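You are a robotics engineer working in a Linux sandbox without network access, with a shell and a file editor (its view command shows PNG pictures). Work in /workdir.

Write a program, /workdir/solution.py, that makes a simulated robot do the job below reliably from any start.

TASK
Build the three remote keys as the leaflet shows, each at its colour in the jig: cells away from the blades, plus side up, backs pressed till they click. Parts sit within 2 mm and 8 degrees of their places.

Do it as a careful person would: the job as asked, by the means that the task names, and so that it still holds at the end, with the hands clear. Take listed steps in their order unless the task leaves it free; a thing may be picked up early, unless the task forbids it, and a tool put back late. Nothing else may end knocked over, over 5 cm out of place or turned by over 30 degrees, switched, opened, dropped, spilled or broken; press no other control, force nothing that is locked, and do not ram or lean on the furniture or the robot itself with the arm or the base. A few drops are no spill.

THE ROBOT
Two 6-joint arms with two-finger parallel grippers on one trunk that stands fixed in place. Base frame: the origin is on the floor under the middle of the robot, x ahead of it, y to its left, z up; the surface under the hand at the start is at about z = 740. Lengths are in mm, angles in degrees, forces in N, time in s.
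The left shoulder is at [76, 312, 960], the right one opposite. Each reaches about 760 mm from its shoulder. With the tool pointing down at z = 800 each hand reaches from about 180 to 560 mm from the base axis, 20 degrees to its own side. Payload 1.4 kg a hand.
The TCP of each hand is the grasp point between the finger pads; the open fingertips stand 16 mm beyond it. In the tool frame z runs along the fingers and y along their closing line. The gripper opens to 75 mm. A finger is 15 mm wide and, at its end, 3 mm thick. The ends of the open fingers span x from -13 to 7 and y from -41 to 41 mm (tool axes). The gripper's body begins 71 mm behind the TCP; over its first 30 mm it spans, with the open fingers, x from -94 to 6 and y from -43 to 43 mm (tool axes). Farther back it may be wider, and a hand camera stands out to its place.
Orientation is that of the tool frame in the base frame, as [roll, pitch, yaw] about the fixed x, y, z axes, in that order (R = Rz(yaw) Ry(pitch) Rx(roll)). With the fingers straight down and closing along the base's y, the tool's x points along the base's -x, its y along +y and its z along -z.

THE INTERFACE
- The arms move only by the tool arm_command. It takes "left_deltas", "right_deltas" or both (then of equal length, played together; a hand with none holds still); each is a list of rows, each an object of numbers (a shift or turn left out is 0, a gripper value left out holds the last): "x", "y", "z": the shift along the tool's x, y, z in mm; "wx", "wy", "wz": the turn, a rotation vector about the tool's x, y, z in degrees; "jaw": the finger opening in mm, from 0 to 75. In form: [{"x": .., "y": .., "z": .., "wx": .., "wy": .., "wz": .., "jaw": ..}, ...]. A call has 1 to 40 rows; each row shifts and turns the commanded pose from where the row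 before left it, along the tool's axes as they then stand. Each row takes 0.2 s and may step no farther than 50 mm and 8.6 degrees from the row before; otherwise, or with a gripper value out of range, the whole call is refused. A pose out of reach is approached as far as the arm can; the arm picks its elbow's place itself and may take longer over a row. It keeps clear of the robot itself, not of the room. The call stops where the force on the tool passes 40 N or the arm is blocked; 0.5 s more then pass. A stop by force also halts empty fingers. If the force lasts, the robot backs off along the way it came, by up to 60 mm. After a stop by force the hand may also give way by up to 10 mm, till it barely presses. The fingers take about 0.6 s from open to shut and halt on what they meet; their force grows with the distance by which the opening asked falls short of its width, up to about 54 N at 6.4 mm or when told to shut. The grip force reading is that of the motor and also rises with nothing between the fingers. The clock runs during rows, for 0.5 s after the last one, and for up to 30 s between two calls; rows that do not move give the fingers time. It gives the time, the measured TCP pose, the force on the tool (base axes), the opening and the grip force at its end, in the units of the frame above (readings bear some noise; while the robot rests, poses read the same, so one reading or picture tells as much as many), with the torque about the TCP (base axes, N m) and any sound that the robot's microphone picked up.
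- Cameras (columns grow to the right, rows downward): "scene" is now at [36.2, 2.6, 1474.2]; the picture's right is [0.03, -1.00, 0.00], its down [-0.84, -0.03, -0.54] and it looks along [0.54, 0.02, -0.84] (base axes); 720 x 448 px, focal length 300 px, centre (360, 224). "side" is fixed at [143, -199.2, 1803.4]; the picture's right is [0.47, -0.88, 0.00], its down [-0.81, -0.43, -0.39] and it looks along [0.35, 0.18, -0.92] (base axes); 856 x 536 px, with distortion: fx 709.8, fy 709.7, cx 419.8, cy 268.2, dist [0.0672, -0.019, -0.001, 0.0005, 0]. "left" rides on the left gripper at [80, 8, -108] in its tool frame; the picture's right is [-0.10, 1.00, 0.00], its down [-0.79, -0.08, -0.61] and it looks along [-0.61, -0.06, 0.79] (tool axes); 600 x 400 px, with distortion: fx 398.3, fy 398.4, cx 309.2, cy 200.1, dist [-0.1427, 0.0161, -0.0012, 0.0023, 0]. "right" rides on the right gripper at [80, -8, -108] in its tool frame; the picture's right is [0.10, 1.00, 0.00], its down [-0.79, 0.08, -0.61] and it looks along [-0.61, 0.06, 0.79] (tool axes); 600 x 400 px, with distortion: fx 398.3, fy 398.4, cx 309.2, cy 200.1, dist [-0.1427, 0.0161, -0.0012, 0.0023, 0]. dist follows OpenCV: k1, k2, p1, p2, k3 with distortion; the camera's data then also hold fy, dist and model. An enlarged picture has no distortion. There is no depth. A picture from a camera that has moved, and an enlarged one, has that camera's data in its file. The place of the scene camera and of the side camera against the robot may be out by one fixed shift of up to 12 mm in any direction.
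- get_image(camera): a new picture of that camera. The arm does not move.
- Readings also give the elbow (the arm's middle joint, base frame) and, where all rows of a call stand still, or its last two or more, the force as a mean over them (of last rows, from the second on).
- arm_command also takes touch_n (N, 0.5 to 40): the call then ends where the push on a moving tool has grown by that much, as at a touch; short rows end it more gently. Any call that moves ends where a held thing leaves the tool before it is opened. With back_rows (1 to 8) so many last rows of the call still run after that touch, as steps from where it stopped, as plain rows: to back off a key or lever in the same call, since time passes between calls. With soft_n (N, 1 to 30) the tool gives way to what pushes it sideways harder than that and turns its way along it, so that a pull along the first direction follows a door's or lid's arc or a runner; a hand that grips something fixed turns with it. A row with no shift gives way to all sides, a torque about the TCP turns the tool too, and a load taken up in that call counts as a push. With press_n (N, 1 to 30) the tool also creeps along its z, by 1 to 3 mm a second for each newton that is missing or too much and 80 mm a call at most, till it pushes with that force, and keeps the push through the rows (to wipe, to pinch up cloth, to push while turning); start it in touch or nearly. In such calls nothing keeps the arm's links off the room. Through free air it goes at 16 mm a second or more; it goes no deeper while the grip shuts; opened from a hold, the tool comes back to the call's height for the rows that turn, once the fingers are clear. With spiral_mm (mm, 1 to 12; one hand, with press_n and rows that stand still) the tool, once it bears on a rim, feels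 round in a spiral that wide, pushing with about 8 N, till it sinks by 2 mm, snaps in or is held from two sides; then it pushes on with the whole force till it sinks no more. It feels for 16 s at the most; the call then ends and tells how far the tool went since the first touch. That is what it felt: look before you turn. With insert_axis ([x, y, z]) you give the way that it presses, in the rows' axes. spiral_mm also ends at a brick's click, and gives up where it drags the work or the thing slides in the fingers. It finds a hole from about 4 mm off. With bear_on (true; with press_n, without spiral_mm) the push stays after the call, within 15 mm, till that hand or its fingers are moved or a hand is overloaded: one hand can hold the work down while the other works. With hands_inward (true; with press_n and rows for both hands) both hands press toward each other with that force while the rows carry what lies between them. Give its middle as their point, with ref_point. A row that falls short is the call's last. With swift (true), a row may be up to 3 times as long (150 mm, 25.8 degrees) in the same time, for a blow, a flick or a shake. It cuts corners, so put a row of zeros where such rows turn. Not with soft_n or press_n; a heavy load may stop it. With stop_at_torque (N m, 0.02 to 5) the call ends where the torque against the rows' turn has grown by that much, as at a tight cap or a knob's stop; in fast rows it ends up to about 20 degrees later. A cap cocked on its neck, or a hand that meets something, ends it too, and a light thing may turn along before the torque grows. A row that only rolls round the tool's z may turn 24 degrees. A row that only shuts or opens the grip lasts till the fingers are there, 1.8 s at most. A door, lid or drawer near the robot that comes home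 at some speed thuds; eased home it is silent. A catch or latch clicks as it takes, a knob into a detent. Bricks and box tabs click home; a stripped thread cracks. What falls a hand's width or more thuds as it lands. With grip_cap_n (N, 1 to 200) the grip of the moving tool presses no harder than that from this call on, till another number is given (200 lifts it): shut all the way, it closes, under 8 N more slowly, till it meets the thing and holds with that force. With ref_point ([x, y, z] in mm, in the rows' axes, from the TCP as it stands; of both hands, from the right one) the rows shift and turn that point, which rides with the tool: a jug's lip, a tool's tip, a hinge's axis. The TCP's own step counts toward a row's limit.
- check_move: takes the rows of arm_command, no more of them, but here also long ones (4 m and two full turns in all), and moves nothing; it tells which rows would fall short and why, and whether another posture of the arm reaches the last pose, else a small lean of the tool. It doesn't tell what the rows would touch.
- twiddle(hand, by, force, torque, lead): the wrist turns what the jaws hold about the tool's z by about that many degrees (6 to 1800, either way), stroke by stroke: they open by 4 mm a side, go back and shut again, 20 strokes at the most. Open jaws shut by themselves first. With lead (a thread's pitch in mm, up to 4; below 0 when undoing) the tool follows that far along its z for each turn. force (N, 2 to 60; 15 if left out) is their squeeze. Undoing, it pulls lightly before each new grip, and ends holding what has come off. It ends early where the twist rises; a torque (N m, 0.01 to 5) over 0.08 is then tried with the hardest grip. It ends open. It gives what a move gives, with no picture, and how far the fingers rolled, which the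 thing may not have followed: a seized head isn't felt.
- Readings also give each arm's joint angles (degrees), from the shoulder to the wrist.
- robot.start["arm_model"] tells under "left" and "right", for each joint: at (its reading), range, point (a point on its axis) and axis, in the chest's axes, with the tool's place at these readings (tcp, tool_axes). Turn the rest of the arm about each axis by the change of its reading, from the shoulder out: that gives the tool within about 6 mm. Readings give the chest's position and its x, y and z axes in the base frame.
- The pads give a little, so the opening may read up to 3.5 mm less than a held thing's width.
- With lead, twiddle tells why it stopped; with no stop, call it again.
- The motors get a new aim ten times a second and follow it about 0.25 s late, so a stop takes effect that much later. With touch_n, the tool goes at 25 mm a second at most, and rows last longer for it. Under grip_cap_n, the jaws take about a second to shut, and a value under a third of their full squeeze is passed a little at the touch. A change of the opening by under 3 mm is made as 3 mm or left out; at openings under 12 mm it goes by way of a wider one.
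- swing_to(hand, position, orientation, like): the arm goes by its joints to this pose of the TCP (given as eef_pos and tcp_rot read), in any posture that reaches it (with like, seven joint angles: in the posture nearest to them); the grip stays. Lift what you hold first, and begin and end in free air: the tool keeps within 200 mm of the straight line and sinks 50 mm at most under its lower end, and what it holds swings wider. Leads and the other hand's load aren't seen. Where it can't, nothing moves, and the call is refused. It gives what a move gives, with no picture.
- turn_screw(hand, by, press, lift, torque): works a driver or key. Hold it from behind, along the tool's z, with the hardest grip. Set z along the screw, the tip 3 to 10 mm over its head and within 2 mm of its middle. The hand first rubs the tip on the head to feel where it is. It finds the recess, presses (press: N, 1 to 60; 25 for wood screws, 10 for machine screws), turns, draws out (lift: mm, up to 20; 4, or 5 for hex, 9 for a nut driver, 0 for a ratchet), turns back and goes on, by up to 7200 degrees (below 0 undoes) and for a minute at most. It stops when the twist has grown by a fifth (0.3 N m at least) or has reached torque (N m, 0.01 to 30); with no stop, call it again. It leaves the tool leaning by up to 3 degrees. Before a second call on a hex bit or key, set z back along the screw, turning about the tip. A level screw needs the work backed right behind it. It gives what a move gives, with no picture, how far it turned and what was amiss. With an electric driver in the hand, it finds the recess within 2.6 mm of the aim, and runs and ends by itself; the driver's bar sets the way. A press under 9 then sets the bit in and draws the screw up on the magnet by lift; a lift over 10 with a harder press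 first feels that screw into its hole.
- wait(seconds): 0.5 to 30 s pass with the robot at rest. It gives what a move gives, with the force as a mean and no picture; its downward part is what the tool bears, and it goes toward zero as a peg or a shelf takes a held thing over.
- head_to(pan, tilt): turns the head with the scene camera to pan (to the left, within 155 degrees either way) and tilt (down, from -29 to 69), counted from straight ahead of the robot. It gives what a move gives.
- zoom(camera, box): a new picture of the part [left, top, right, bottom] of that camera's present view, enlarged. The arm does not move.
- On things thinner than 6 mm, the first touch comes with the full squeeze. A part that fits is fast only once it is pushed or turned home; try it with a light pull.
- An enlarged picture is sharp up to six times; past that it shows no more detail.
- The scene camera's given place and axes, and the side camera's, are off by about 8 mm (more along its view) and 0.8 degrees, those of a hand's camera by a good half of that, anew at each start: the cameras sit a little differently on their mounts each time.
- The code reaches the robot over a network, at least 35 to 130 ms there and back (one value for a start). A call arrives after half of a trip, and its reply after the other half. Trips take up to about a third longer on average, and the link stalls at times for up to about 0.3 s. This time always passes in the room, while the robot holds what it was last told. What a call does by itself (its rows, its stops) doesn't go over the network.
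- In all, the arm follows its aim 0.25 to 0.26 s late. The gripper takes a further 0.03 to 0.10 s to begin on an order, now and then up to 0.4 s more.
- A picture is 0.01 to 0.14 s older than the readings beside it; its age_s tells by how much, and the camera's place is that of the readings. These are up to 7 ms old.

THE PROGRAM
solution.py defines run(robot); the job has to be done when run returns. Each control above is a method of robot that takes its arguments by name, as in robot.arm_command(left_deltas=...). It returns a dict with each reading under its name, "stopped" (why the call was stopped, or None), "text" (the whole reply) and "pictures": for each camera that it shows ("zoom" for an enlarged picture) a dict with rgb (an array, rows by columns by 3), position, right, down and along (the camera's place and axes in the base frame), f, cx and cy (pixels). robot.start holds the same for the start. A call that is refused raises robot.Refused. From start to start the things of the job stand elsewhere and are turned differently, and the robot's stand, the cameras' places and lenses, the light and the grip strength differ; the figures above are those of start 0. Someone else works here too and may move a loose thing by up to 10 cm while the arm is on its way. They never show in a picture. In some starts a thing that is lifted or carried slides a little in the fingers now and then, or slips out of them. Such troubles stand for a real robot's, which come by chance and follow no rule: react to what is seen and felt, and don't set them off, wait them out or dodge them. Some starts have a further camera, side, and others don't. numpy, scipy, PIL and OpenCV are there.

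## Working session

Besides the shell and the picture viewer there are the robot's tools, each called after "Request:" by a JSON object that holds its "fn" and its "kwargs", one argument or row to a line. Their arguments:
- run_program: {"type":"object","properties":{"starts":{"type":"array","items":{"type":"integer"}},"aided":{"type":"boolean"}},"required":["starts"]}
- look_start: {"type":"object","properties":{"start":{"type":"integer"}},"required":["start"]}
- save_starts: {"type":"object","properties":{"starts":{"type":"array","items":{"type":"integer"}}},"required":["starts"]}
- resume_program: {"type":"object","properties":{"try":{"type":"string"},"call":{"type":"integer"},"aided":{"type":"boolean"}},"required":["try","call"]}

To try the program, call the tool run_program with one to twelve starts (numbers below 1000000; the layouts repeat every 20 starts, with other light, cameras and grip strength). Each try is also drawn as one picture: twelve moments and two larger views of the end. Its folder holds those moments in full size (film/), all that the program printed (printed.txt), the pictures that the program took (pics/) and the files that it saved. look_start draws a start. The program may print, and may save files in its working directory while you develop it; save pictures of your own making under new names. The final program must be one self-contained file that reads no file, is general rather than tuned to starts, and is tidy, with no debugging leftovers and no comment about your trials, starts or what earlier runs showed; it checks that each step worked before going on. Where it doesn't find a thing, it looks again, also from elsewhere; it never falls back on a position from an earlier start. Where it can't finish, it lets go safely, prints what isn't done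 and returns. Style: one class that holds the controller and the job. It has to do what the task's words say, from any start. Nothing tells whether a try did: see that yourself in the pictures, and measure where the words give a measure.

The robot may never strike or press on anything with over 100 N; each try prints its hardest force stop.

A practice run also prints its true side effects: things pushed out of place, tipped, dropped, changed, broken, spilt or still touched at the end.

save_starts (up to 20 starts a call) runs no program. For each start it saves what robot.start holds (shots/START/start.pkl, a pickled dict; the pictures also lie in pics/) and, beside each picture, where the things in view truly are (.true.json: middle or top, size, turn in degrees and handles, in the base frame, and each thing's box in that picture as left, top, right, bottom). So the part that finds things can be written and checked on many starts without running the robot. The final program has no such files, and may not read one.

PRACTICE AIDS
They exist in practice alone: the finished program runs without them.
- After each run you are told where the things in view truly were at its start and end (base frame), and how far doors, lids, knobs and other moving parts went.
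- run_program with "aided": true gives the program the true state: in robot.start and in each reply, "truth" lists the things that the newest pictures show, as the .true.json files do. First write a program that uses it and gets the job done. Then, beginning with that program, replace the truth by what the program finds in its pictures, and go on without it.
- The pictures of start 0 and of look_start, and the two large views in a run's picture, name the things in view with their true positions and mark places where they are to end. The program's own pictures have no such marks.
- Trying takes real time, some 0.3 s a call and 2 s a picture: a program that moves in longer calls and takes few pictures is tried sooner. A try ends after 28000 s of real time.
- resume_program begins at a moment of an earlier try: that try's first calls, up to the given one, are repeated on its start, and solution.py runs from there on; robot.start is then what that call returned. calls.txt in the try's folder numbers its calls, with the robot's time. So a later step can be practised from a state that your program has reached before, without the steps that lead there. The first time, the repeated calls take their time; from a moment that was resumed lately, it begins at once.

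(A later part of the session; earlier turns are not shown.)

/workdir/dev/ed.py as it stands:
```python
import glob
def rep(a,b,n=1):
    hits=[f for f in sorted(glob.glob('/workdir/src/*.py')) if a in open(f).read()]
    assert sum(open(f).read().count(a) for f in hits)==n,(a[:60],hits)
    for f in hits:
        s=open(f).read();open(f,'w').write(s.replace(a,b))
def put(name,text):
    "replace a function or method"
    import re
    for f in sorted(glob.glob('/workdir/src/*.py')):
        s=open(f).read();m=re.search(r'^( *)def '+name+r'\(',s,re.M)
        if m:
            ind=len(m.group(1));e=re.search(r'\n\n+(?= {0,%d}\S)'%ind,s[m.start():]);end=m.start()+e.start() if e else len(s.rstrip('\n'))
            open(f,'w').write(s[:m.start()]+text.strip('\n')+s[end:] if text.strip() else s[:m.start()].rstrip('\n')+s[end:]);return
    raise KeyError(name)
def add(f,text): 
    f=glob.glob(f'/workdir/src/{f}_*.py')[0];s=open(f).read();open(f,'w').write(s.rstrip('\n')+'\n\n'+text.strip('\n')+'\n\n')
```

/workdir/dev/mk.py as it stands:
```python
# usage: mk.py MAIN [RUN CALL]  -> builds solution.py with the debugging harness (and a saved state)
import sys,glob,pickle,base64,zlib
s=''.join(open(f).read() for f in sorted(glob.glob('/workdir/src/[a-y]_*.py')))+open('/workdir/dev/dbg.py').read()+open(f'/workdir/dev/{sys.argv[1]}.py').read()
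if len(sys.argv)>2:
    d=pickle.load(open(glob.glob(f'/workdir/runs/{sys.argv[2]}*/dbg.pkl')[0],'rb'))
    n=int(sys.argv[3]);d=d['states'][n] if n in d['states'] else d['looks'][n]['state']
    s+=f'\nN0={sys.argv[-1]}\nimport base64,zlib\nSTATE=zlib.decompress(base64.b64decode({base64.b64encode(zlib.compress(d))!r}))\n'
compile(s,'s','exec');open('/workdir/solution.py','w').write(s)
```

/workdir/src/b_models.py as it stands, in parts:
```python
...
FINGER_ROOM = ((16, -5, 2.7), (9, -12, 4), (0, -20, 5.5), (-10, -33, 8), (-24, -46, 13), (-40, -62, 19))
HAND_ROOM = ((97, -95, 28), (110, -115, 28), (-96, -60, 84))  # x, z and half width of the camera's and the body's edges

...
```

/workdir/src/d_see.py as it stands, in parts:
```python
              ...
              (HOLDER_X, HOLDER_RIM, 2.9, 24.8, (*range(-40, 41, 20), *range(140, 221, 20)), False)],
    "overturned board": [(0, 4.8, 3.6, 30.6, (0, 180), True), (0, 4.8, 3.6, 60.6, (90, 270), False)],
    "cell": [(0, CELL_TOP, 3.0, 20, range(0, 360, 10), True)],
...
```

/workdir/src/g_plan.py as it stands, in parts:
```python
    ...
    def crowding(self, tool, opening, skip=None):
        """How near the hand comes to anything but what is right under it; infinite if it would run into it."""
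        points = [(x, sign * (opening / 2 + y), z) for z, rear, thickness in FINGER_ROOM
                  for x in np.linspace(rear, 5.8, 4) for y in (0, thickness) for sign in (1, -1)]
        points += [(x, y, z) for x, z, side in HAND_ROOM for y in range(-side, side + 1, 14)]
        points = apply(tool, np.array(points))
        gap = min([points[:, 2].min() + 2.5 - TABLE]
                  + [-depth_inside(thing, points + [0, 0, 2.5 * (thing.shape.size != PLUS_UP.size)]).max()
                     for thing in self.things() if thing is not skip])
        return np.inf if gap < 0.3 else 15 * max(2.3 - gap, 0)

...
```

```bash
cd /workdir && dev/sm 053 && dev/lg 053 175 480 | grep -v servo | head -170
```

```text
== 053_start136 |175 boR SEARCH !181 a board is not where it was |191 boR SEARCH (229 sl1.2 xy0.5,-0.7 0.72/0.72) |229 boW |260 boB SD !367 the fingers have missed a board |378 boB !425 the fingers have missed a board |436 boB !484 the fingers have missed a board |495 boB DRAG SEARCH TURN_OVER SEARCH N |618 ceR (653 sl1.8 xy1.5,-1.0 0.96/1.0) N (665 sl3.8 xy-0.2,0.6 0.94/0.9) |666 ceW (722 sl4.1 xy1.3,-1.3 0.97/0.99) N |735 ceB SD !756 SLIP |766 ceB (809 sl4.1 xy-0.1,0.2 0.89/0.97) N (824 sl4.7 xy0.0,0.2 0.84/0.95) |835 baR P11 |884 baW DRAG SEARCH P23 P14 (976 sl4.6 xy0.1,-0.3 0.86/0.73) |976 baB P14 END 1016
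175 FIT_PART board red
175 SEARCH board4 False
177 look r cam 0.73/630/1 jump 0.7 0.4
179 look r cam 0.72/612/1 jump 1.0 0.1 board 0.79 [468.9 -235.9 744.3 -1.4 -4.7 178.2]-
179 plan 60 right turn 0 tool [452.4 -265.8 775.9 0 -20.0 54.5] w 24.8 0.5s
179 plan 136 right turn None tool [470.5 -235.7 763.3 4.7 3.6 88.5] w 60.6 0.1s
179 plan 136 right turn None tool [470.5 -235.7 763.3 4.7 3.6 88.5] w 60.6 0.2s
179 plan 136 right turn None tool [470.5 -235.7 763.3 4.7 3.6 88.5] w 60.6 0.2s
179 plan 61 right turn 0 tool [453.1 -329.7 775.9 0 -20.0 54.5] w 24.8 0.5s
179 PICK board3 
179 plan 60 right turn 0 tool [452.4 -265.8 775.9 0 -20.0 54.5] w 24.8 0.5s
181 look r cam 0.63/686/2 jump 0.2 0.2 board LOST
181 TROUBLE pick a board is not where it was
181 TROUBLE fit_part a board is not where it was
181 RECOVER
181 SURVEY
191 FIT_PART board red
191 SEARCH board3 False
193 look r cam 0.85/485/1 jump 1.3 0.2
195 look r cam 0.85/523/1 jump 0.5 0.1 board 0.91 [472.6 -292.4 746.0 0 0 2.5]F
195 plan 60 right turn 0 tool [456.0 -295.5 766.9 0 -20.0 56.5] w 24.8 0.5s
195 plan 136 right turn None tool [470.5 -235.7 763.3 4.7 3.6 88.5] w 60.6 0.1s
195 plan 136 right turn None tool [470.5 -235.7 763.3 4.7 3.6 88.5] w 60.6 0.2s
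195 plan 136 right turn None tool [470.5 -235.7 763.3 4.7 3.6 88.5] w 60.6 0.2s
195 plan 61 right turn 0 tool [453.1 -329.7 775.9 0 -20.0 54.5] w 24.8 0.5s
195 PICK board3 
195 plan 60 right turn 0 tool [456.0 -295.5 766.9 0 -20.0 56.5] w 24.8 0.5s
197 look r cam 0.74/682/1 jump 0.5 0.1 board 0.84 [472.8 -292.5 746.0 0 0 2.5]F
199 look r cam 0.68/591/2 jump 0.5 0.1 board 0.78 [472.6 -292.4 746.0 0 0 2.8]F
201 look r cam 0.68/507/2 jump 0.4 0.1 board 0.74 [472.6 -292.4 746.0 0 0 2.8]F
204 look r cam 0.66/447/2 jump 0.4 0.1 board 0.67 [472.6 -292.5 746.0 0 0 2.8]F
205 jaw 19.3 23.6 33.0
207 look r cam 0.74/634/1 jump 0.7 0.2 held 0.71 [2.8 -11.7 -22.8 -15.4 13.1 -53.3] at [466.9 -300.9 790.6 0.4 0.3 5.1]
208 INSERT right red 0
209 look r cam 0.90/430/1 jump 0.9 0.2 held 0.65 [2.8 -11.7 -22.7 -15.3 13.1 -53.2] at [479.4 52.5 795.4 0.1 -0.3 1.2]
211 look r cam 0.86/406/1 jump 0.1 0.1 held 0.66 [2.8 -11.7 -22.7 -15.3 13.1 -53.2] at [485.0 54.4 769.2 0 0 0.7]
211 TUCK_IN right red 0
217 look r cam 0.85/400/1 jump 0.3 0.1 held 0.65 [2.9 -11.7 -22.7 -15.4 13.1 -53.1] at [485.8 57.5 760.8 2.5 -1.2 1.0]
221 look r cam 0.82/399/1 jump 0.5 0 held 0.62 [3.0 -11.7 -22.7 -15.4 13.0 -53.1] at [487.2 57.9 759.4 3.0 -1.7 0.2]
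224 tucked 1.3 [-1.8 -2.0 1.9]
225 LET_GO right 2
226 jaw 26.8 26.6 0.2
229 look r cam 0.86/710/1 jump 0.7 0.2
229 SEATED? board [0.4 -0.8 0.2 0 1.2] flat [0.5 -0.7 0.2] 0.72 0.72
229 FIT_PART board white
229 plan 136 right turn None tool [470.5 -235.7 763.3 4.7 3.6 88.5] w 60.6 0.1s
229 plan 136 right turn None tool [470.5 -235.7 763.3 4.7 3.6 88.5] w 60.6 0.2s
229 plan 136 right turn None tool [470.5 -235.7 763.3 4.7 3.6 88.5] w 60.6 0.2s
229 plan 21 right turn 0 tool [454.8 -327.4 775.1 0 0.0 -62.5] w 24.8 0.4s
229 PICK board5 
229 plan 21 right turn 0 tool [454.8 -327.4 775.1 0 0.0 -62.5] w 24.8 0.4s
231 look r cam 0.88/258/1 jump 0.8 0.2 board 0.93 [470.1 -327.1 755.0 0 0 0.5]F
233 look r cam 0.87/209/1 jump 0.6 0.1 board 0.88 [470.1 -327.2 755.0 0 0 0.6]F
235 look r cam 0.83/203/1 jump 0.1 0.1 board 0.81 [470.0 -327.1 755.0 0 0 0.6]F
237 look r cam 0.77/194/1 jump 0.3 0.1 board 0.70 [470.0 -327.2 755.0 0 0 0.6]F
238 jaw 19.3 23.9 33.4
240 look r cam 0.79/135/1 jump 1.0 0.2 held 0.69 [7.2 13.4 -20.7 -0.2 0.1 63.0] at [474.6 -327.7 792.1 -0.1 -0.7 0.5]
241 INSERT right white 0
242 look r cam 0.84/624/1 jump 0.9 0.2 held 0.70 [7.3 13.3 -20.7 -0.1 0 62.9] at [484.6 -16.7 795.7 0.2 0 0.9]
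244 look r cam 0.82/594/1 jump 1.1 0.2 held 0.70 [7.3 13.3 -20.7 -0.1 0 62.9] at [484.6 -17.4 769.1 0 0.3 0.8]
244 TUCK_IN right white 0
250 look r cam 0.84/552/1 jump 0.5 0.1 held 0.75 [7.3 13.3 -20.7 0 0 62.9] at [487.5 -16.5 761.0 2.7 -1.3 0.6]
254 look r cam 0.84/559/1 jump 0.4 0.1 held 0.69 [7.3 13.3 -20.7 0 0.1 62.9] at [485.7 -17.4 757.1 2.8 -1.2 0.7]
255 tucked 0.5 [-0.8 -1.2 1.6]
256 LET_GO right 2
257 jaw 26.8 27.0 0.1
260 look r cam 0.87/723/1 jump 1.0 0.1
260 SEATED? board [-0.4 -0.3 -0.2 -0.1 0.1] flat [-0.5 -0.3 -0.1] 0.84 0.84
260 FIT_PART board blue
260 plan 136 right turn None tool [470.5 -235.7 763.3 4.7 3.6 88.5] w 60.6 0.1s
260 plan 136 right turn None tool [470.5 -235.7 763.3 4.7 3.6 88.5] w 60.6 0.2s
260 plan 136 right turn None tool [470.5 -235.7 763.3 4.7 3.6 88.5] w 60.6 0.2s
260 PICK board4 
260 plan 136 right turn None tool [470.5 -235.7 763.3 4.7 3.6 88.5] w 60.6 0.1s
260 plan 136 right turn None tool [470.5 -235.7 763.3 4.7 3.6 88.5] w 60.6 0.2s
260 plan 136 right turn None tool [470.5 -235.7 763.3 4.7 3.6 88.5] w 60.6 0.2s
262 look r cam 0.78/395/1 jump 0.9 0.3 board 0.84 [468.4 -236.1 745.2 -1.5 -6.0 178.7]-
264 look r cam 0.79/194/1 jump 0.9 0.2 board 0.79 [468.3 -236.1 745.5 -1.0 -6.4 178.8]-
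267 look r cam 0.82/183/1 jump 0.7 0.1 board 0.78 [468.1 -236.0 745.6 -0.9 -6.4 178.8]-
280 look r cam 0.78/175/1 jump 0.5 0.3 board 0.77 [467.8 -236.0 745.6 -0.9 -6.3 178.8]-
293 look r cam 0.83/177/1 jump 0.5 0.2 board 0.77 [467.8 -236.0 745.6 -0.9 -6.3 178.8]-
306 look r cam 0.82/177/1 jump 0.1 0.1 board 0.75 [467.9 -236.0 745.6 -1.0 -6.3 178.8]-
307 jaw 55.1 59.3 33.4
309 look r cam 0.78/252/1 jump 0.3 0.3 held 0.83 [1.5 0 -21.1 -6.0 -0.1 90.0] at [471.6 -234.5 788.0 -1.2 -6.1 179.1]
309 SET_DOWN right 
311 look r cam 0.74/50/1 jump 1.3 0.3 held 0.71 [1.5 0 -21.2 -5.9 -0.2 89.9] at [345.7 -52.5 790.3 0.1 -0.5 -120.3]
314 look r cam 0.00/0/0 jump 0.2 0 held 0.75 [1.5 0 -21.1 -5.9 -0.1 90.0] at [350.6 -53.3 751.1 0 0 -119.9]
315 LET_GO right 8
316 jaw 68.6 68.4 0.2
319 look r cam 0.88/345/1 jump 0.8 0.3 board 0.79 [352.7 -50.9 738.9 1.1 -5.6 -119.8]-
319 PICK board4 
319 plan 68 left turn 0 tool [355.4 -45.5 756.1 -1.3 34.6 59.6] w 30.6 0.2s
322 look l cam 0.87/368/1 jump 1.2 0.8 board 0.97 [352.3 -51.1 739.4 1.0 -6.0 -119.9]-
324 look l cam 0.86/237/1 jump 0.4 0 board 0.86 [352.3 -51.2 739.7 1.0 -5.6 -119.8]-
326 look l cam 0.83/203/1 jump 0.3 0.1 board 0.74 [352.2 -51.1 739.7 1.0 -5.7 -119.8]-
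339 look l cam 0.76/221/1 jump 0.8 0.1 board 0.65 [353.2 -51.8 740.2 0.5 -6.0 -121.5]-
352 look l cam 0.82/218/1 jump 0.5 0.2 board 0.41 [353.2 -51.8 740.2 0.5 -6.0 -121.4]-
365 look l cam 0.80/220/1 jump 0.9 0.2 board 0.40 [353.4 -51.8 740.1 0.5 -6.0 -121.4]-
366 jaw 25.1 25.1 0.6
367 jaw 38.6 38.0 0.0
367 TROUBLE pick the fingers have missed a board
367 TROUBLE fit_part the fingers have missed a board
367 RECOVER
367 SURVEY
378 FIT_PART board blue
378 plan 64 left turn 0 tool [356.4 -46.5 757.3 -0.6 35.0 58.3] w 30.6 0.2s
378 PICK board4 
378 plan 64 left turn 0 tool [356.4 -46.5 757.3 -0.6 35.0 58.3] w 30.6 0.2s
380 look l cam 0.88/256/1 jump 0.4 0.2 board 0.98 [356.2 -53.6 740.5 0.2 -6.2 -121.9]-
382 look l cam 0.85/232/1 jump 0.7 0.1 board 0.80 [356.1 -53.6 740.5 0.2 -6.2 -121.9]-
384 look l cam 0.81/229/1 jump 0.3 0.1 board 0.69 [356.1 -53.5 740.5 0.2 -6.2 -121.9]-
397 look l cam 0.80/224/1 jump 1.0 0.2 board 0.66 [356.1 -53.6 740.5 0.2 -6.2 -121.9]-
410 look l cam 0.82/228/1 jump 0.4 0.1 board 0.70 [356.1 -53.6 740.5 0.2 -6.2 -121.9]-
423 look l cam 0.80/226/1 jump 0.1 0 board 0.66 [356.1 -53.6 740.5 0.2 -6.2 -121.9]-
424 jaw 25.1 24.3 0.1
425 jaw 38.6 38.8 0.1
425 TROUBLE pick the fingers have missed a board
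425 TROUBLE fit_part the fingers have missed a board
425 RECOVER
425 SURVEY
436 FIT_PART board blue
436 plan 88 left turn 0 tool [359.3 -48.3 757.7 -0.3 35.2 58.0] w 30.6 0.1s
436 PICK board4 
436 plan 88 left turn 0 tool [359.3 -48.3 757.7 -0.3 35.2 58.0] w 30.6 0.1s
438 look l cam 0.88/236/1 jump 0.5 0.2 board 0.97 [358.3 -54.8 740.6 0.1 -6.2 -122.2]-
440 look l cam 0.83/232/1 jump 0.2 0.1 board 0.79 [358.3 -54.8 740.6 0.3 -6.1 -122.3]-
443 look l cam 0.79/230/1 jump 0.8 0.2 board 0.64 [358.3 -54.8 740.6 0.3 -6.1 -122.2]-
456 look l cam 0.81/236/1 jump 0.4 0.1 board 0.69 [358.3 -54.8 740.6 0.3 -6.1 -122.2]-
469 look l cam 0.83/235/1 jump 0.3 0.1 board 0.70 [358.3 -54.8 740.6 0.3 -6.1 -122.2]-
```

```bash
cd /workdir && dev/lg 053 264 368 servo; dev/lg 053 495 620 | grep -v "cam 0.[6-9].* held" | head -70; cat dev/sw.py | head -30
```

```text
266 servo 2 left [1.0 -0.7 -0.2 0.2 0 0.2] F [-1.5 -0.6 0.8]
279 servo 12 left [1.5 -1.0 1.2 -0.2 -0.4 0.2] F [1.8 0.8 4.2]
292 servo 12 left [1.4 0.7 2.1 0 -0.3 0.0] F [-4.7 -1.5 3.2]
305 servo 12 left [1.7 -0.8 2.7 -0.1 -0.4 -0.1] F [-1.0 -0.1 2.0]
313 servo 2 left [-1.3 -2.0 -1.0 0 0.1 0.0] F [-0.5 0.9 -3.3]
315 servo 1 left [0.0 0.1 -0.1 0.1 -0.1 0.2] F [-2.4 -2.4 3.8]
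325 servo 1 left [-1.3 1.2 -1.4 0.4 0.3 -0.0] F [-2.6 2.7 1.9]
338 servo 12 left [2.6 -2.0 4.5 -0.6 -0.6 -0.1] F [1.6 -0.3 8.9]
351 servo 12 left [2.0 -3.5 6.5 -1.0 -0.4 -0.2] F [2.5 -0.4 9.5]
364 servo 12 left [2.7 -3.3 6.8 -1.1 -0.5 -0.1] F [-0.8 0.1 12.3]
495 FIT_PART board blue
495 plan 93 right turn None tool [363.9 -57.0 756.1 0.9 0.1 58.2] w 30.6 0.1s
495 PICK board4 
495 plan 93 right turn None tool [363.9 -57.0 756.1 0.9 0.1 58.2] w 30.6 0.1s
497 look r cam 0.84/372/1 jump 0.6 0.2 board 0.75 [363.5 -57.3 738.2 -0.2 5.1 58.4]-
497 DRAG board4
497 plan 93 right turn None tool [375.9 -56.4 755.8 -0.2 0.1 58.4] w 30.6 0.1s
497 plan 93 right turn None tool [388.9 -56.4 755.8 -0.2 0.1 58.4] w 30.6 0.1s
497 plan 136 right turn None tool [400.9 -58.1 756.4 -0.2 -14.9 58.5] w 30.6 0.1s
497 plan 92 right turn None tool [372.4 -47.9 755.8 -0.2 0.1 58.4] w 30.6 0.1s
497 plan 92 right turn None tool [381.6 -38.8 755.8 -0.2 0.1 58.4] w 30.6 0.1s
497 plan 92 right turn None tool [390.8 -29.6 755.8 -0.2 0.1 58.4] w 30.6 0.1s
497 plan 98 left turn None tool [399.3 -21.1 755.8 0.2 -0.1 -121.6] w 30.6 0.1s
497 plan 92 right turn None tool [363.9 -44.4 755.8 -0.2 0.1 58.4] w 30.6 0.1s
497 plan 92 right turn None tool [363.9 -31.4 755.8 -0.2 0.1 58.4] w 30.6 0.1s
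497 plan 92 right turn None tool [363.9 -18.4 755.8 -0.2 0.1 58.4] w 30.6 0.1s
497 plan 92 right turn None tool [363.9 -6.4 755.8 -0.2 0.1 58.4] w 30.6 0.1s
497 plan 92 right turn None tool [355.4 -47.9 755.8 -0.2 0.1 58.4] w 30.6 0.1s
497 plan 92 right turn None tool [346.2 -38.8 755.8 -0.2 0.1 58.4] w 30.6 0.1s
497 plan 92 right turn None tool [337.0 -29.6 755.8 -0.2 0.1 58.4] w 30.6 0.1s
497 plan 92 right turn None tool [328.6 -21.1 755.8 -0.2 0.1 58.4] w 30.6 0.1s
497 plan 92 right turn None tool [351.9 -56.4 755.8 -0.2 0.1 58.4] w 30.6 0.1s
497 plan 92 right turn None tool [338.9 -56.4 755.8 -0.2 0.1 58.4] w 30.6 0.1s
497 plan 92 right turn None tool [325.9 -56.4 755.8 -0.2 0.1 58.4] w 30.6 0.1s
497 plan 92 right turn None tool [313.9 -56.4 755.8 -0.2 0.1 58.4] w 30.6 0.1s
497 plan 92 right turn None tool [355.4 -64.9 755.8 -0.2 0.1 58.4] w 30.6 0.1s
497 plan 92 right turn None tool [346.2 -74.1 755.8 -0.2 0.1 58.4] w 30.6 0.1s
497 plan 92 right turn None tool [337.0 -83.3 755.8 -0.2 0.1 58.4] w 30.6 0.1s
497 plan 92 right turn None tool [328.6 -91.8 755.8 -0.2 0.1 58.4] w 30.6 0.1s
497 plan 93 right turn None tool [363.9 -68.4 755.8 -0.2 0.1 58.4] w 30.6 0.1s
497 plan 93 right turn None tool [363.9 -81.4 755.8 -0.2 0.1 58.4] w 30.6 0.1s
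497 plan 93 right turn None tool [363.9 -94.4 755.8 -0.2 0.1 58.4] w 30.6 0.1s
497 plan 93 right turn None tool [363.9 -106.4 755.8 -0.2 0.1 58.4] w 30.6 0.1s
497 plan 93 right turn None tool [372.4 -64.9 755.8 -0.2 0.1 58.4] w 30.6 0.1s
497 plan 93 right turn None tool [381.6 -74.1 755.8 -0.2 0.1 58.4] w 30.6 0.1s
497 plan 93 right turn None tool [390.8 -83.3 755.8 -0.2 0.1 58.4] w 30.6 0.1s
497 plan 114 right turn None tool [398.2 -93.5 756.4 -0.2 -14.9 58.5] w 30.6 0.1s
500 look r cam 0.81/329/1 jump 1.0 0.2
505 servo 5 left [0.3 -0.4 0.1 -0.1 0.2 -0.1] F [2.0 2.8 -2.8]
515 SEARCH board4 False
518 look r cam 0.88/347/1 jump 0.5 0.2
520 look r cam 0.82/484/1 jump 0.8 0.3 board 0.83 [357.7 -50.3 738.6 -0.5 5.1 56.2]-
520 plan 60 left turn 0 tool [356.0 -52.5 756.6 0.6 23.9 -123.5] w 30.6 0.1s
523 look l cam 0.89/234/1 jump 2.6 0.6 board 0.95 [357.1 -50.4 739.3 -0.2 5.7 56.0]-
525 look l cam 0.88/183/1 jump 1.1 0.2 board 0.85 [357.0 -50.4 739.7 0.3 6.3 56.0]-
528 servo 3 left [0.5 -0.4 -0.3 0 -0.3 0.3] F [-2.1 6.1 0.1]
529 look l cam 0.85/167/1 jump 1.6 0.3 board 0.76 [357.0 -50.3 739.7 0.3 6.3 56.0]-
531 servo 2 left [1.0 -0.3 0.1 -0.1 -0.1 0.1] F [-1.0 0.3 -0.5]
532 look l cam 0.79/143/1 jump 0.7 0.1 board 0.69 [356.9 -50.3 739.7 0.3 6.3 56.1]-
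532 servo 0 left [0.5 -0.6 0.2 -0.1 -0.1 -0.0] F [-1.0 0.3 -0.5]
533 jaw 25.1 29.6 33.8
535 TURN_OVER left
537 look l cam 0.59/723/3 jump 1.4 0.4 held 0.56 [4.7 0 -17.9 0.2 29.0 -179.8] at [368.7 -33.4 818.8 -6.3 85.8 113.2]
539 servo 2 left [1.3 -0.1 0.7 -0.2 -0.4 0.2] F [0.3 -2.0 -4.1]
540 SEARCH board4 False
544 look r cam 0.85/435/1 jump 2.2 0.3
547 look l cam 0.83/467/1 jump 1.3 0.2 board 0.87 [346.9 35.3 740.0 0 0 -80.2]F
547 PICK board4 
547 plan 12 right turn 0 tool [344.3 50.1 760.1 0 0.0 0.8] w 24.8 0.7s
550 look r cam 0.88/489/1 jump 0.3 0.3 board 0.88 [347.0 35.2 740.0 0 0 -80.1]F
552 look r cam 0.77/201/1 jump 1.8 0.3 board 0.75 [346.7 35.4 740.0 0 0 -80.3]F
554 servo 2 left [0.6 -0.1 -1.7 -0.1 0 0.0] F [-1.0 -2.2 -1.5]
555 look r cam 0.80/168/1 jump 0.9 0.2 board 0.75 [346.6 35.3 740.0 0 0 -80.2]F
557 servo 2 left [0 -0.1 0.3 -0.1 -0.1 -0.0] F [-3.7 -2.6 0.7]
558 look r cam 0.71/150/1 jump 0.6 0.1 board 0.63 [346.6 35.1 740.0 0 0 -80.2]F
558 servo 0 left [-0.3 0.4 -0.2 -0.1 0 0.0] F [-3.7 -2.6 0.7]
559 jaw 19.3 23.6 33.2
562 INSERT right blue 0
565 TUCK_IN right blue 0
569 servo 4 left [-0.7 -0.5 -0.6 -0.1 0 0.1] F [-0.2 1.2 -1.0]
# sw.py RUN:i,j ... : whole-table head surveys
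from sv import *
tiles=[]
for a in sys.argv[1:]:
    a,_,w=a.partition(':');r=glob.glob(f'/workdir/runs/{a}*')[0];S=surveys(r);print(a,[n for n,_ in S])
    for i in (map(int,w.split(',')) if w else range(len(S))):
        c=cv2.resize(mosaic(S[i][1])[100:896,500:2600],None,fx=.43,fy=.43,interpolation=cv2.INTER_AREA)
        cv2.putText(c,f'{r[-8:]} #{S[i][0]}',(3,14),0,0.5,(0,255,255),1);tiles.append(c)
while len(tiles)%2: tiles.append(0*tiles[0])
cv2.imwrite('/workdir/view/a.png',np.vstack([np.hstack(tiles[i:i+2]) for i in range(0,len(tiles),2)]))
```

```bash
cd /workdir && python3 - <<'E'
import cv2,numpy as np
r='runs/053_start136/'
ims=[cv2.imread(r+f'o{n:04d}.jpg') for n in (322,326,365,423)]
cv2.imwrite('view/a.png',np.vstack([np.hstack(ims[:2]),np.hstack(ims[2:])]))
E
```

```text
(no output)
```

View /workdir/view/a.png

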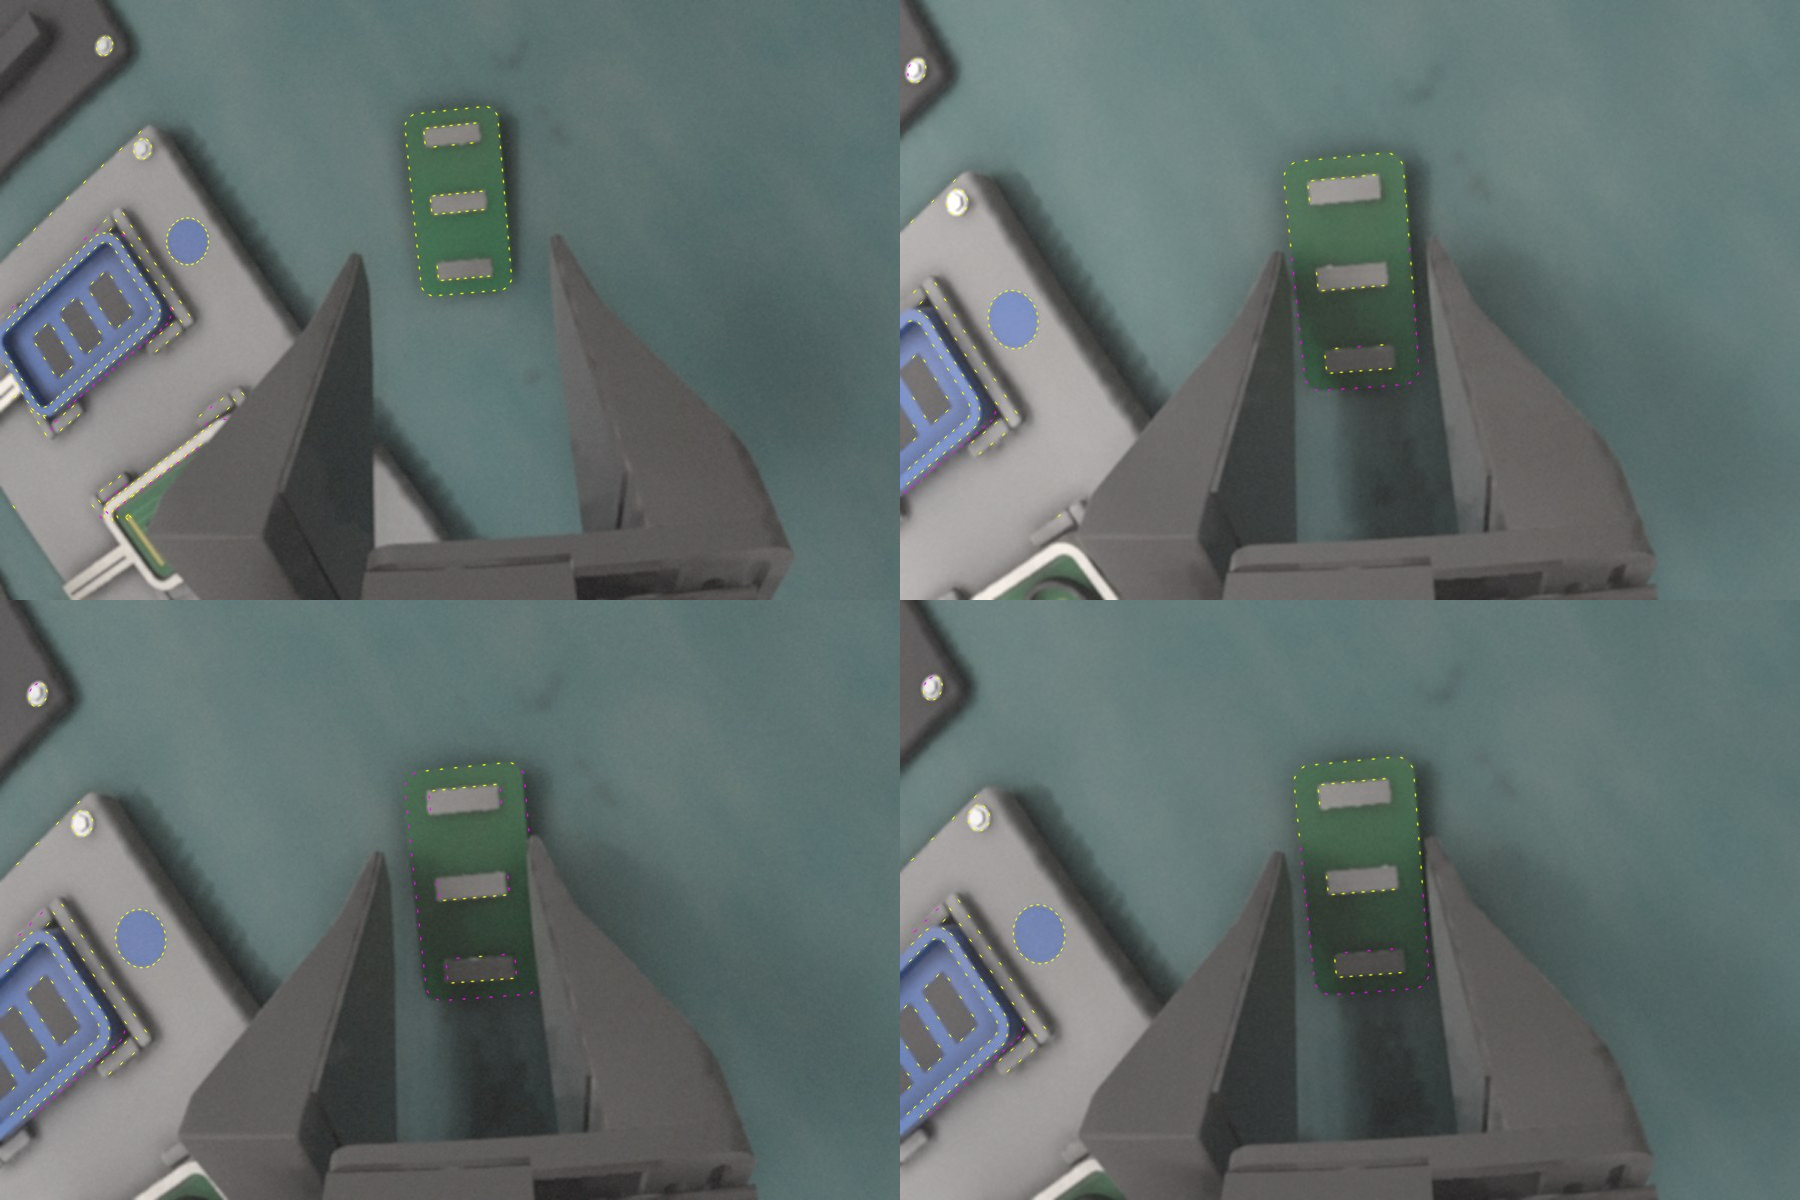

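```bash
cd /workdir/dev && python3 - <<'E'
from ed import *
rep('''(110, -115, 28), (-96, -60, 84))''','''(110, -115, 28), (-98, -56, 84))''')
rep('''for y in range(-side, side + 1, 14)]''','''for y in range(-side, side + 1, 4)]''')
rep('''(0, 4.8, 3.6, 60.6, (90, 270), False)''','''(0, 4.8, 2.2, 60.6, (90, 270), False)''')
E
cd .. && for s in 153 154 155 156 157; do tail -n1 runs/052_start$s/log.txt; done
```

```text
162  [('key shell', [387.0, -172.0, 744.0], 0), ('circuit board', [360.0, 42.0, 743.0], 174)]
152  []
137  [('key shell', [312.0, -81.0, 744.0], 180), ('key back', [340.0, 15.0, 744.0], 180)]
153  [('key shell', [313.0, -91.0, 744.0], 180), ('key back', [352.0, 5.0, 744.0], 180)]
135  [('key shell', [404.0, -190.0, 744.0], 0), ('key back', [362.0, -15.0, 744.0], 180)]
```

```bash
cd /workdir && sed -i "s/d=d\['states'\]\[n\] if n in d\['states'\] else d\['looks'\]\[n\]\['state'\]/d=d['states'][n] if n in d['states'] else {**d['heads'],**d['looks']}[n]['state']/" dev/mk.py && python3 dev/mk.py m2 052_start155 137 137
```

```text
(no output)
```

Request:
{"fn": "resume_program", "kwargs": {
  "try": "052_start155",
  "call": 137,
  "aided": true
}}

```text
start 155: the program ran to its end; ended at 917 s after 668 calls; force stops 0; side effects: none; picture: runs/054_start155/film.png
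truly, at the start (base frame, mm): key shell middle [453.0, 273.0, 759.0], turned -88.0 degrees; circuit board middle [447.0, -151.0, 759.0], turned -89.0 degrees; coin cell middle [554.0, 324.0, 748.0], turned -87.0 degrees; key shell middle [470.0, 206.0, 759.0], turned -95.0 degrees; circuit board middle [448.0, -215.0, 759.0], turned -89.0 degrees; coin cell middle [536.0, 264.0, 748.0], turned -96.0 degrees; key shell middle [470.0, 337.0, 759.0], turned -83.0 degrees; circuit board middle [449.0, -279.0, 759.0], turned -89.0 degrees; coin cell middle [553.0, 213.0, 757.0], turned -89.0 degrees; key back middle [493.0, -366.0, 744.0], turned -97.0 degrees; key back middle [537.0, -150.0, 754.0], turned -89.0 degrees; key back middle [538.0, -214.0, 754.0], turned -89.0 degrees
truly, at the end (base frame, mm): key shell middle [483.0, 106.0, 756.0], turned -89.0 degrees; circuit board middle [462.0, 105.0, 759.0], turned -89.0 degrees; coin cell middle [449.0, 30.0, 760.0], turned -109.0 degrees; key shell middle [484.0, 30.0, 756.0], turned -89.0 degrees; circuit board middle [465.0, -45.0, 759.0], turned -89.0 degrees; coin cell middle [447.0, 105.0, 760.0], turned -170.0 degrees; key shell middle [485.0, -45.0, 756.0], turned -89.0 degrees; circuit board middle [465.0, 30.0, 759.0], turned -89.0 degrees; coin cell middle [450.0, -46.0, 760.0], turned 76.0 degrees; key back middle [463.0, 106.0, 763.0], turned -89.0 degrees; key back middle [464.0, 30.0, 763.0], turned -89.0 degrees; key back middle [465.0, -45.0, 763.0], turned -89.0 degrees
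```

```bash
cd /workdir && dev/sm 054; python3 dev/mk.py m2 052_start156 153 153
```

```text
== 054_start155 |137 shR |173 shW |216 shB SEARCH TURN_OVER SEARCH |292 boR (323 sl1.7 xy0.6,-0.9 0.67/0.69) |323 boW |356 boB |401 ceR (453 sl4.0 xy-0.1,0.2 0.88/0.99) N (465 sl4.7 xy0.3,-0.0 0.81/0.99) |466 ceW N (514 sl4.8 xy-0.8,0.1 0.92/0.89) |515 ceB (578 sl7.5 xy0.4,-1.5 0.68/1.0) N |605 baR TURN_OVER SEARCH P14 |677 baW T708:2.9[-3.0 -3.2 1.4] P14 |719 baB T784:2.9[-2.4 -2.5 1.6] P14 END 795
```

Request:
{"fn": "resume_program", "kwargs": {
  "try": "052_start156",
  "call": 153,
  "aided": true
}}

```text
start 156: the program ran to its end; ended at 874 s after 645 calls; force stops 0; side effects: none; picture: runs/055_start156/film.png
truly, at the start (base frame, mm): key shell middle [478.0, 223.0, 759.0], turned -99.0 degrees; circuit board middle [459.0, -204.0, 759.0], turned -91.0 degrees; coin cell middle [561.0, 285.0, 752.0], turned -88.0 degrees; key shell middle [478.0, 158.0, 759.0], turned -91.0 degrees; circuit board middle [459.0, -268.0, 759.0], turned -91.0 degrees; coin cell middle [564.0, 234.0, 748.0], turned -86.0 degrees; key shell middle [479.0, 286.0, 759.0], turned -91.0 degrees; circuit board middle [458.0, -332.0, 759.0], turned -91.0 degrees; coin cell middle [559.0, 170.0, 748.0], turned -95.0 degrees; key back middle [676.0, -300.0, 744.0], turned -114.0 degrees; key back middle [628.0, -32.0, 744.0], turned 164.0 degrees; key back middle [549.0, -269.0, 754.0], turned -91.0 degrees
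truly, at the end (base frame, mm): key shell middle [502.0, 51.0, 756.0], turned -90.0 degrees; circuit board middle [482.0, 52.0, 759.0], turned -90.0 degrees; coin cell middle [465.0, -100.0, 760.0], turned -64.0 degrees; key shell middle [501.0, -24.0, 756.0], turned -91.0 degrees; circuit board middle [480.0, -99.0, 759.0], turned -90.0 degrees; coin cell middle [467.0, 52.0, 760.0], turned -146.0 degrees; key shell middle [500.0, -99.0, 756.0], turned -91.0 degrees; circuit board middle [481.0, -24.0, 759.0], turned -89.0 degrees; coin cell middle [466.0, -24.0, 760.0], turned -111.0 degrees; key back middle [482.0, 51.0, 763.0], turned -90.0 degrees; key back middle [481.0, -24.0, 763.0], turned 90.0 degrees; key back middle [480.0, -99.0, 763.0], turned 89.0 degrees
```

```bash
cd /workdir && dev/sm 055
```

```text
== 055_start156 |153 shR SEARCH TURN_OVER SEARCH |209 shW |237 shB SD |306 boR |340 boW |369 boB |413 ceR N |465 ceW (522 sl1.5 xy2.6,-1.6 0.98/1.0) N |537 ceB SD N |606 baR T636:2.9[-2.0 -1.4 1.6] P14 |647 baW DRAG SEARCH T710:2.5[-0.7 -1.9 1.1] P14 (721 sl3.9 xy0.0,-0.5 0.88/0.76) |721 baB TURN_OVER SEARCH P11 END 788
```

```bash
cd /workdir && cp -r src /tmp/src_v3 && python3 dev/mk.py m3
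```

```text
(no output)
```

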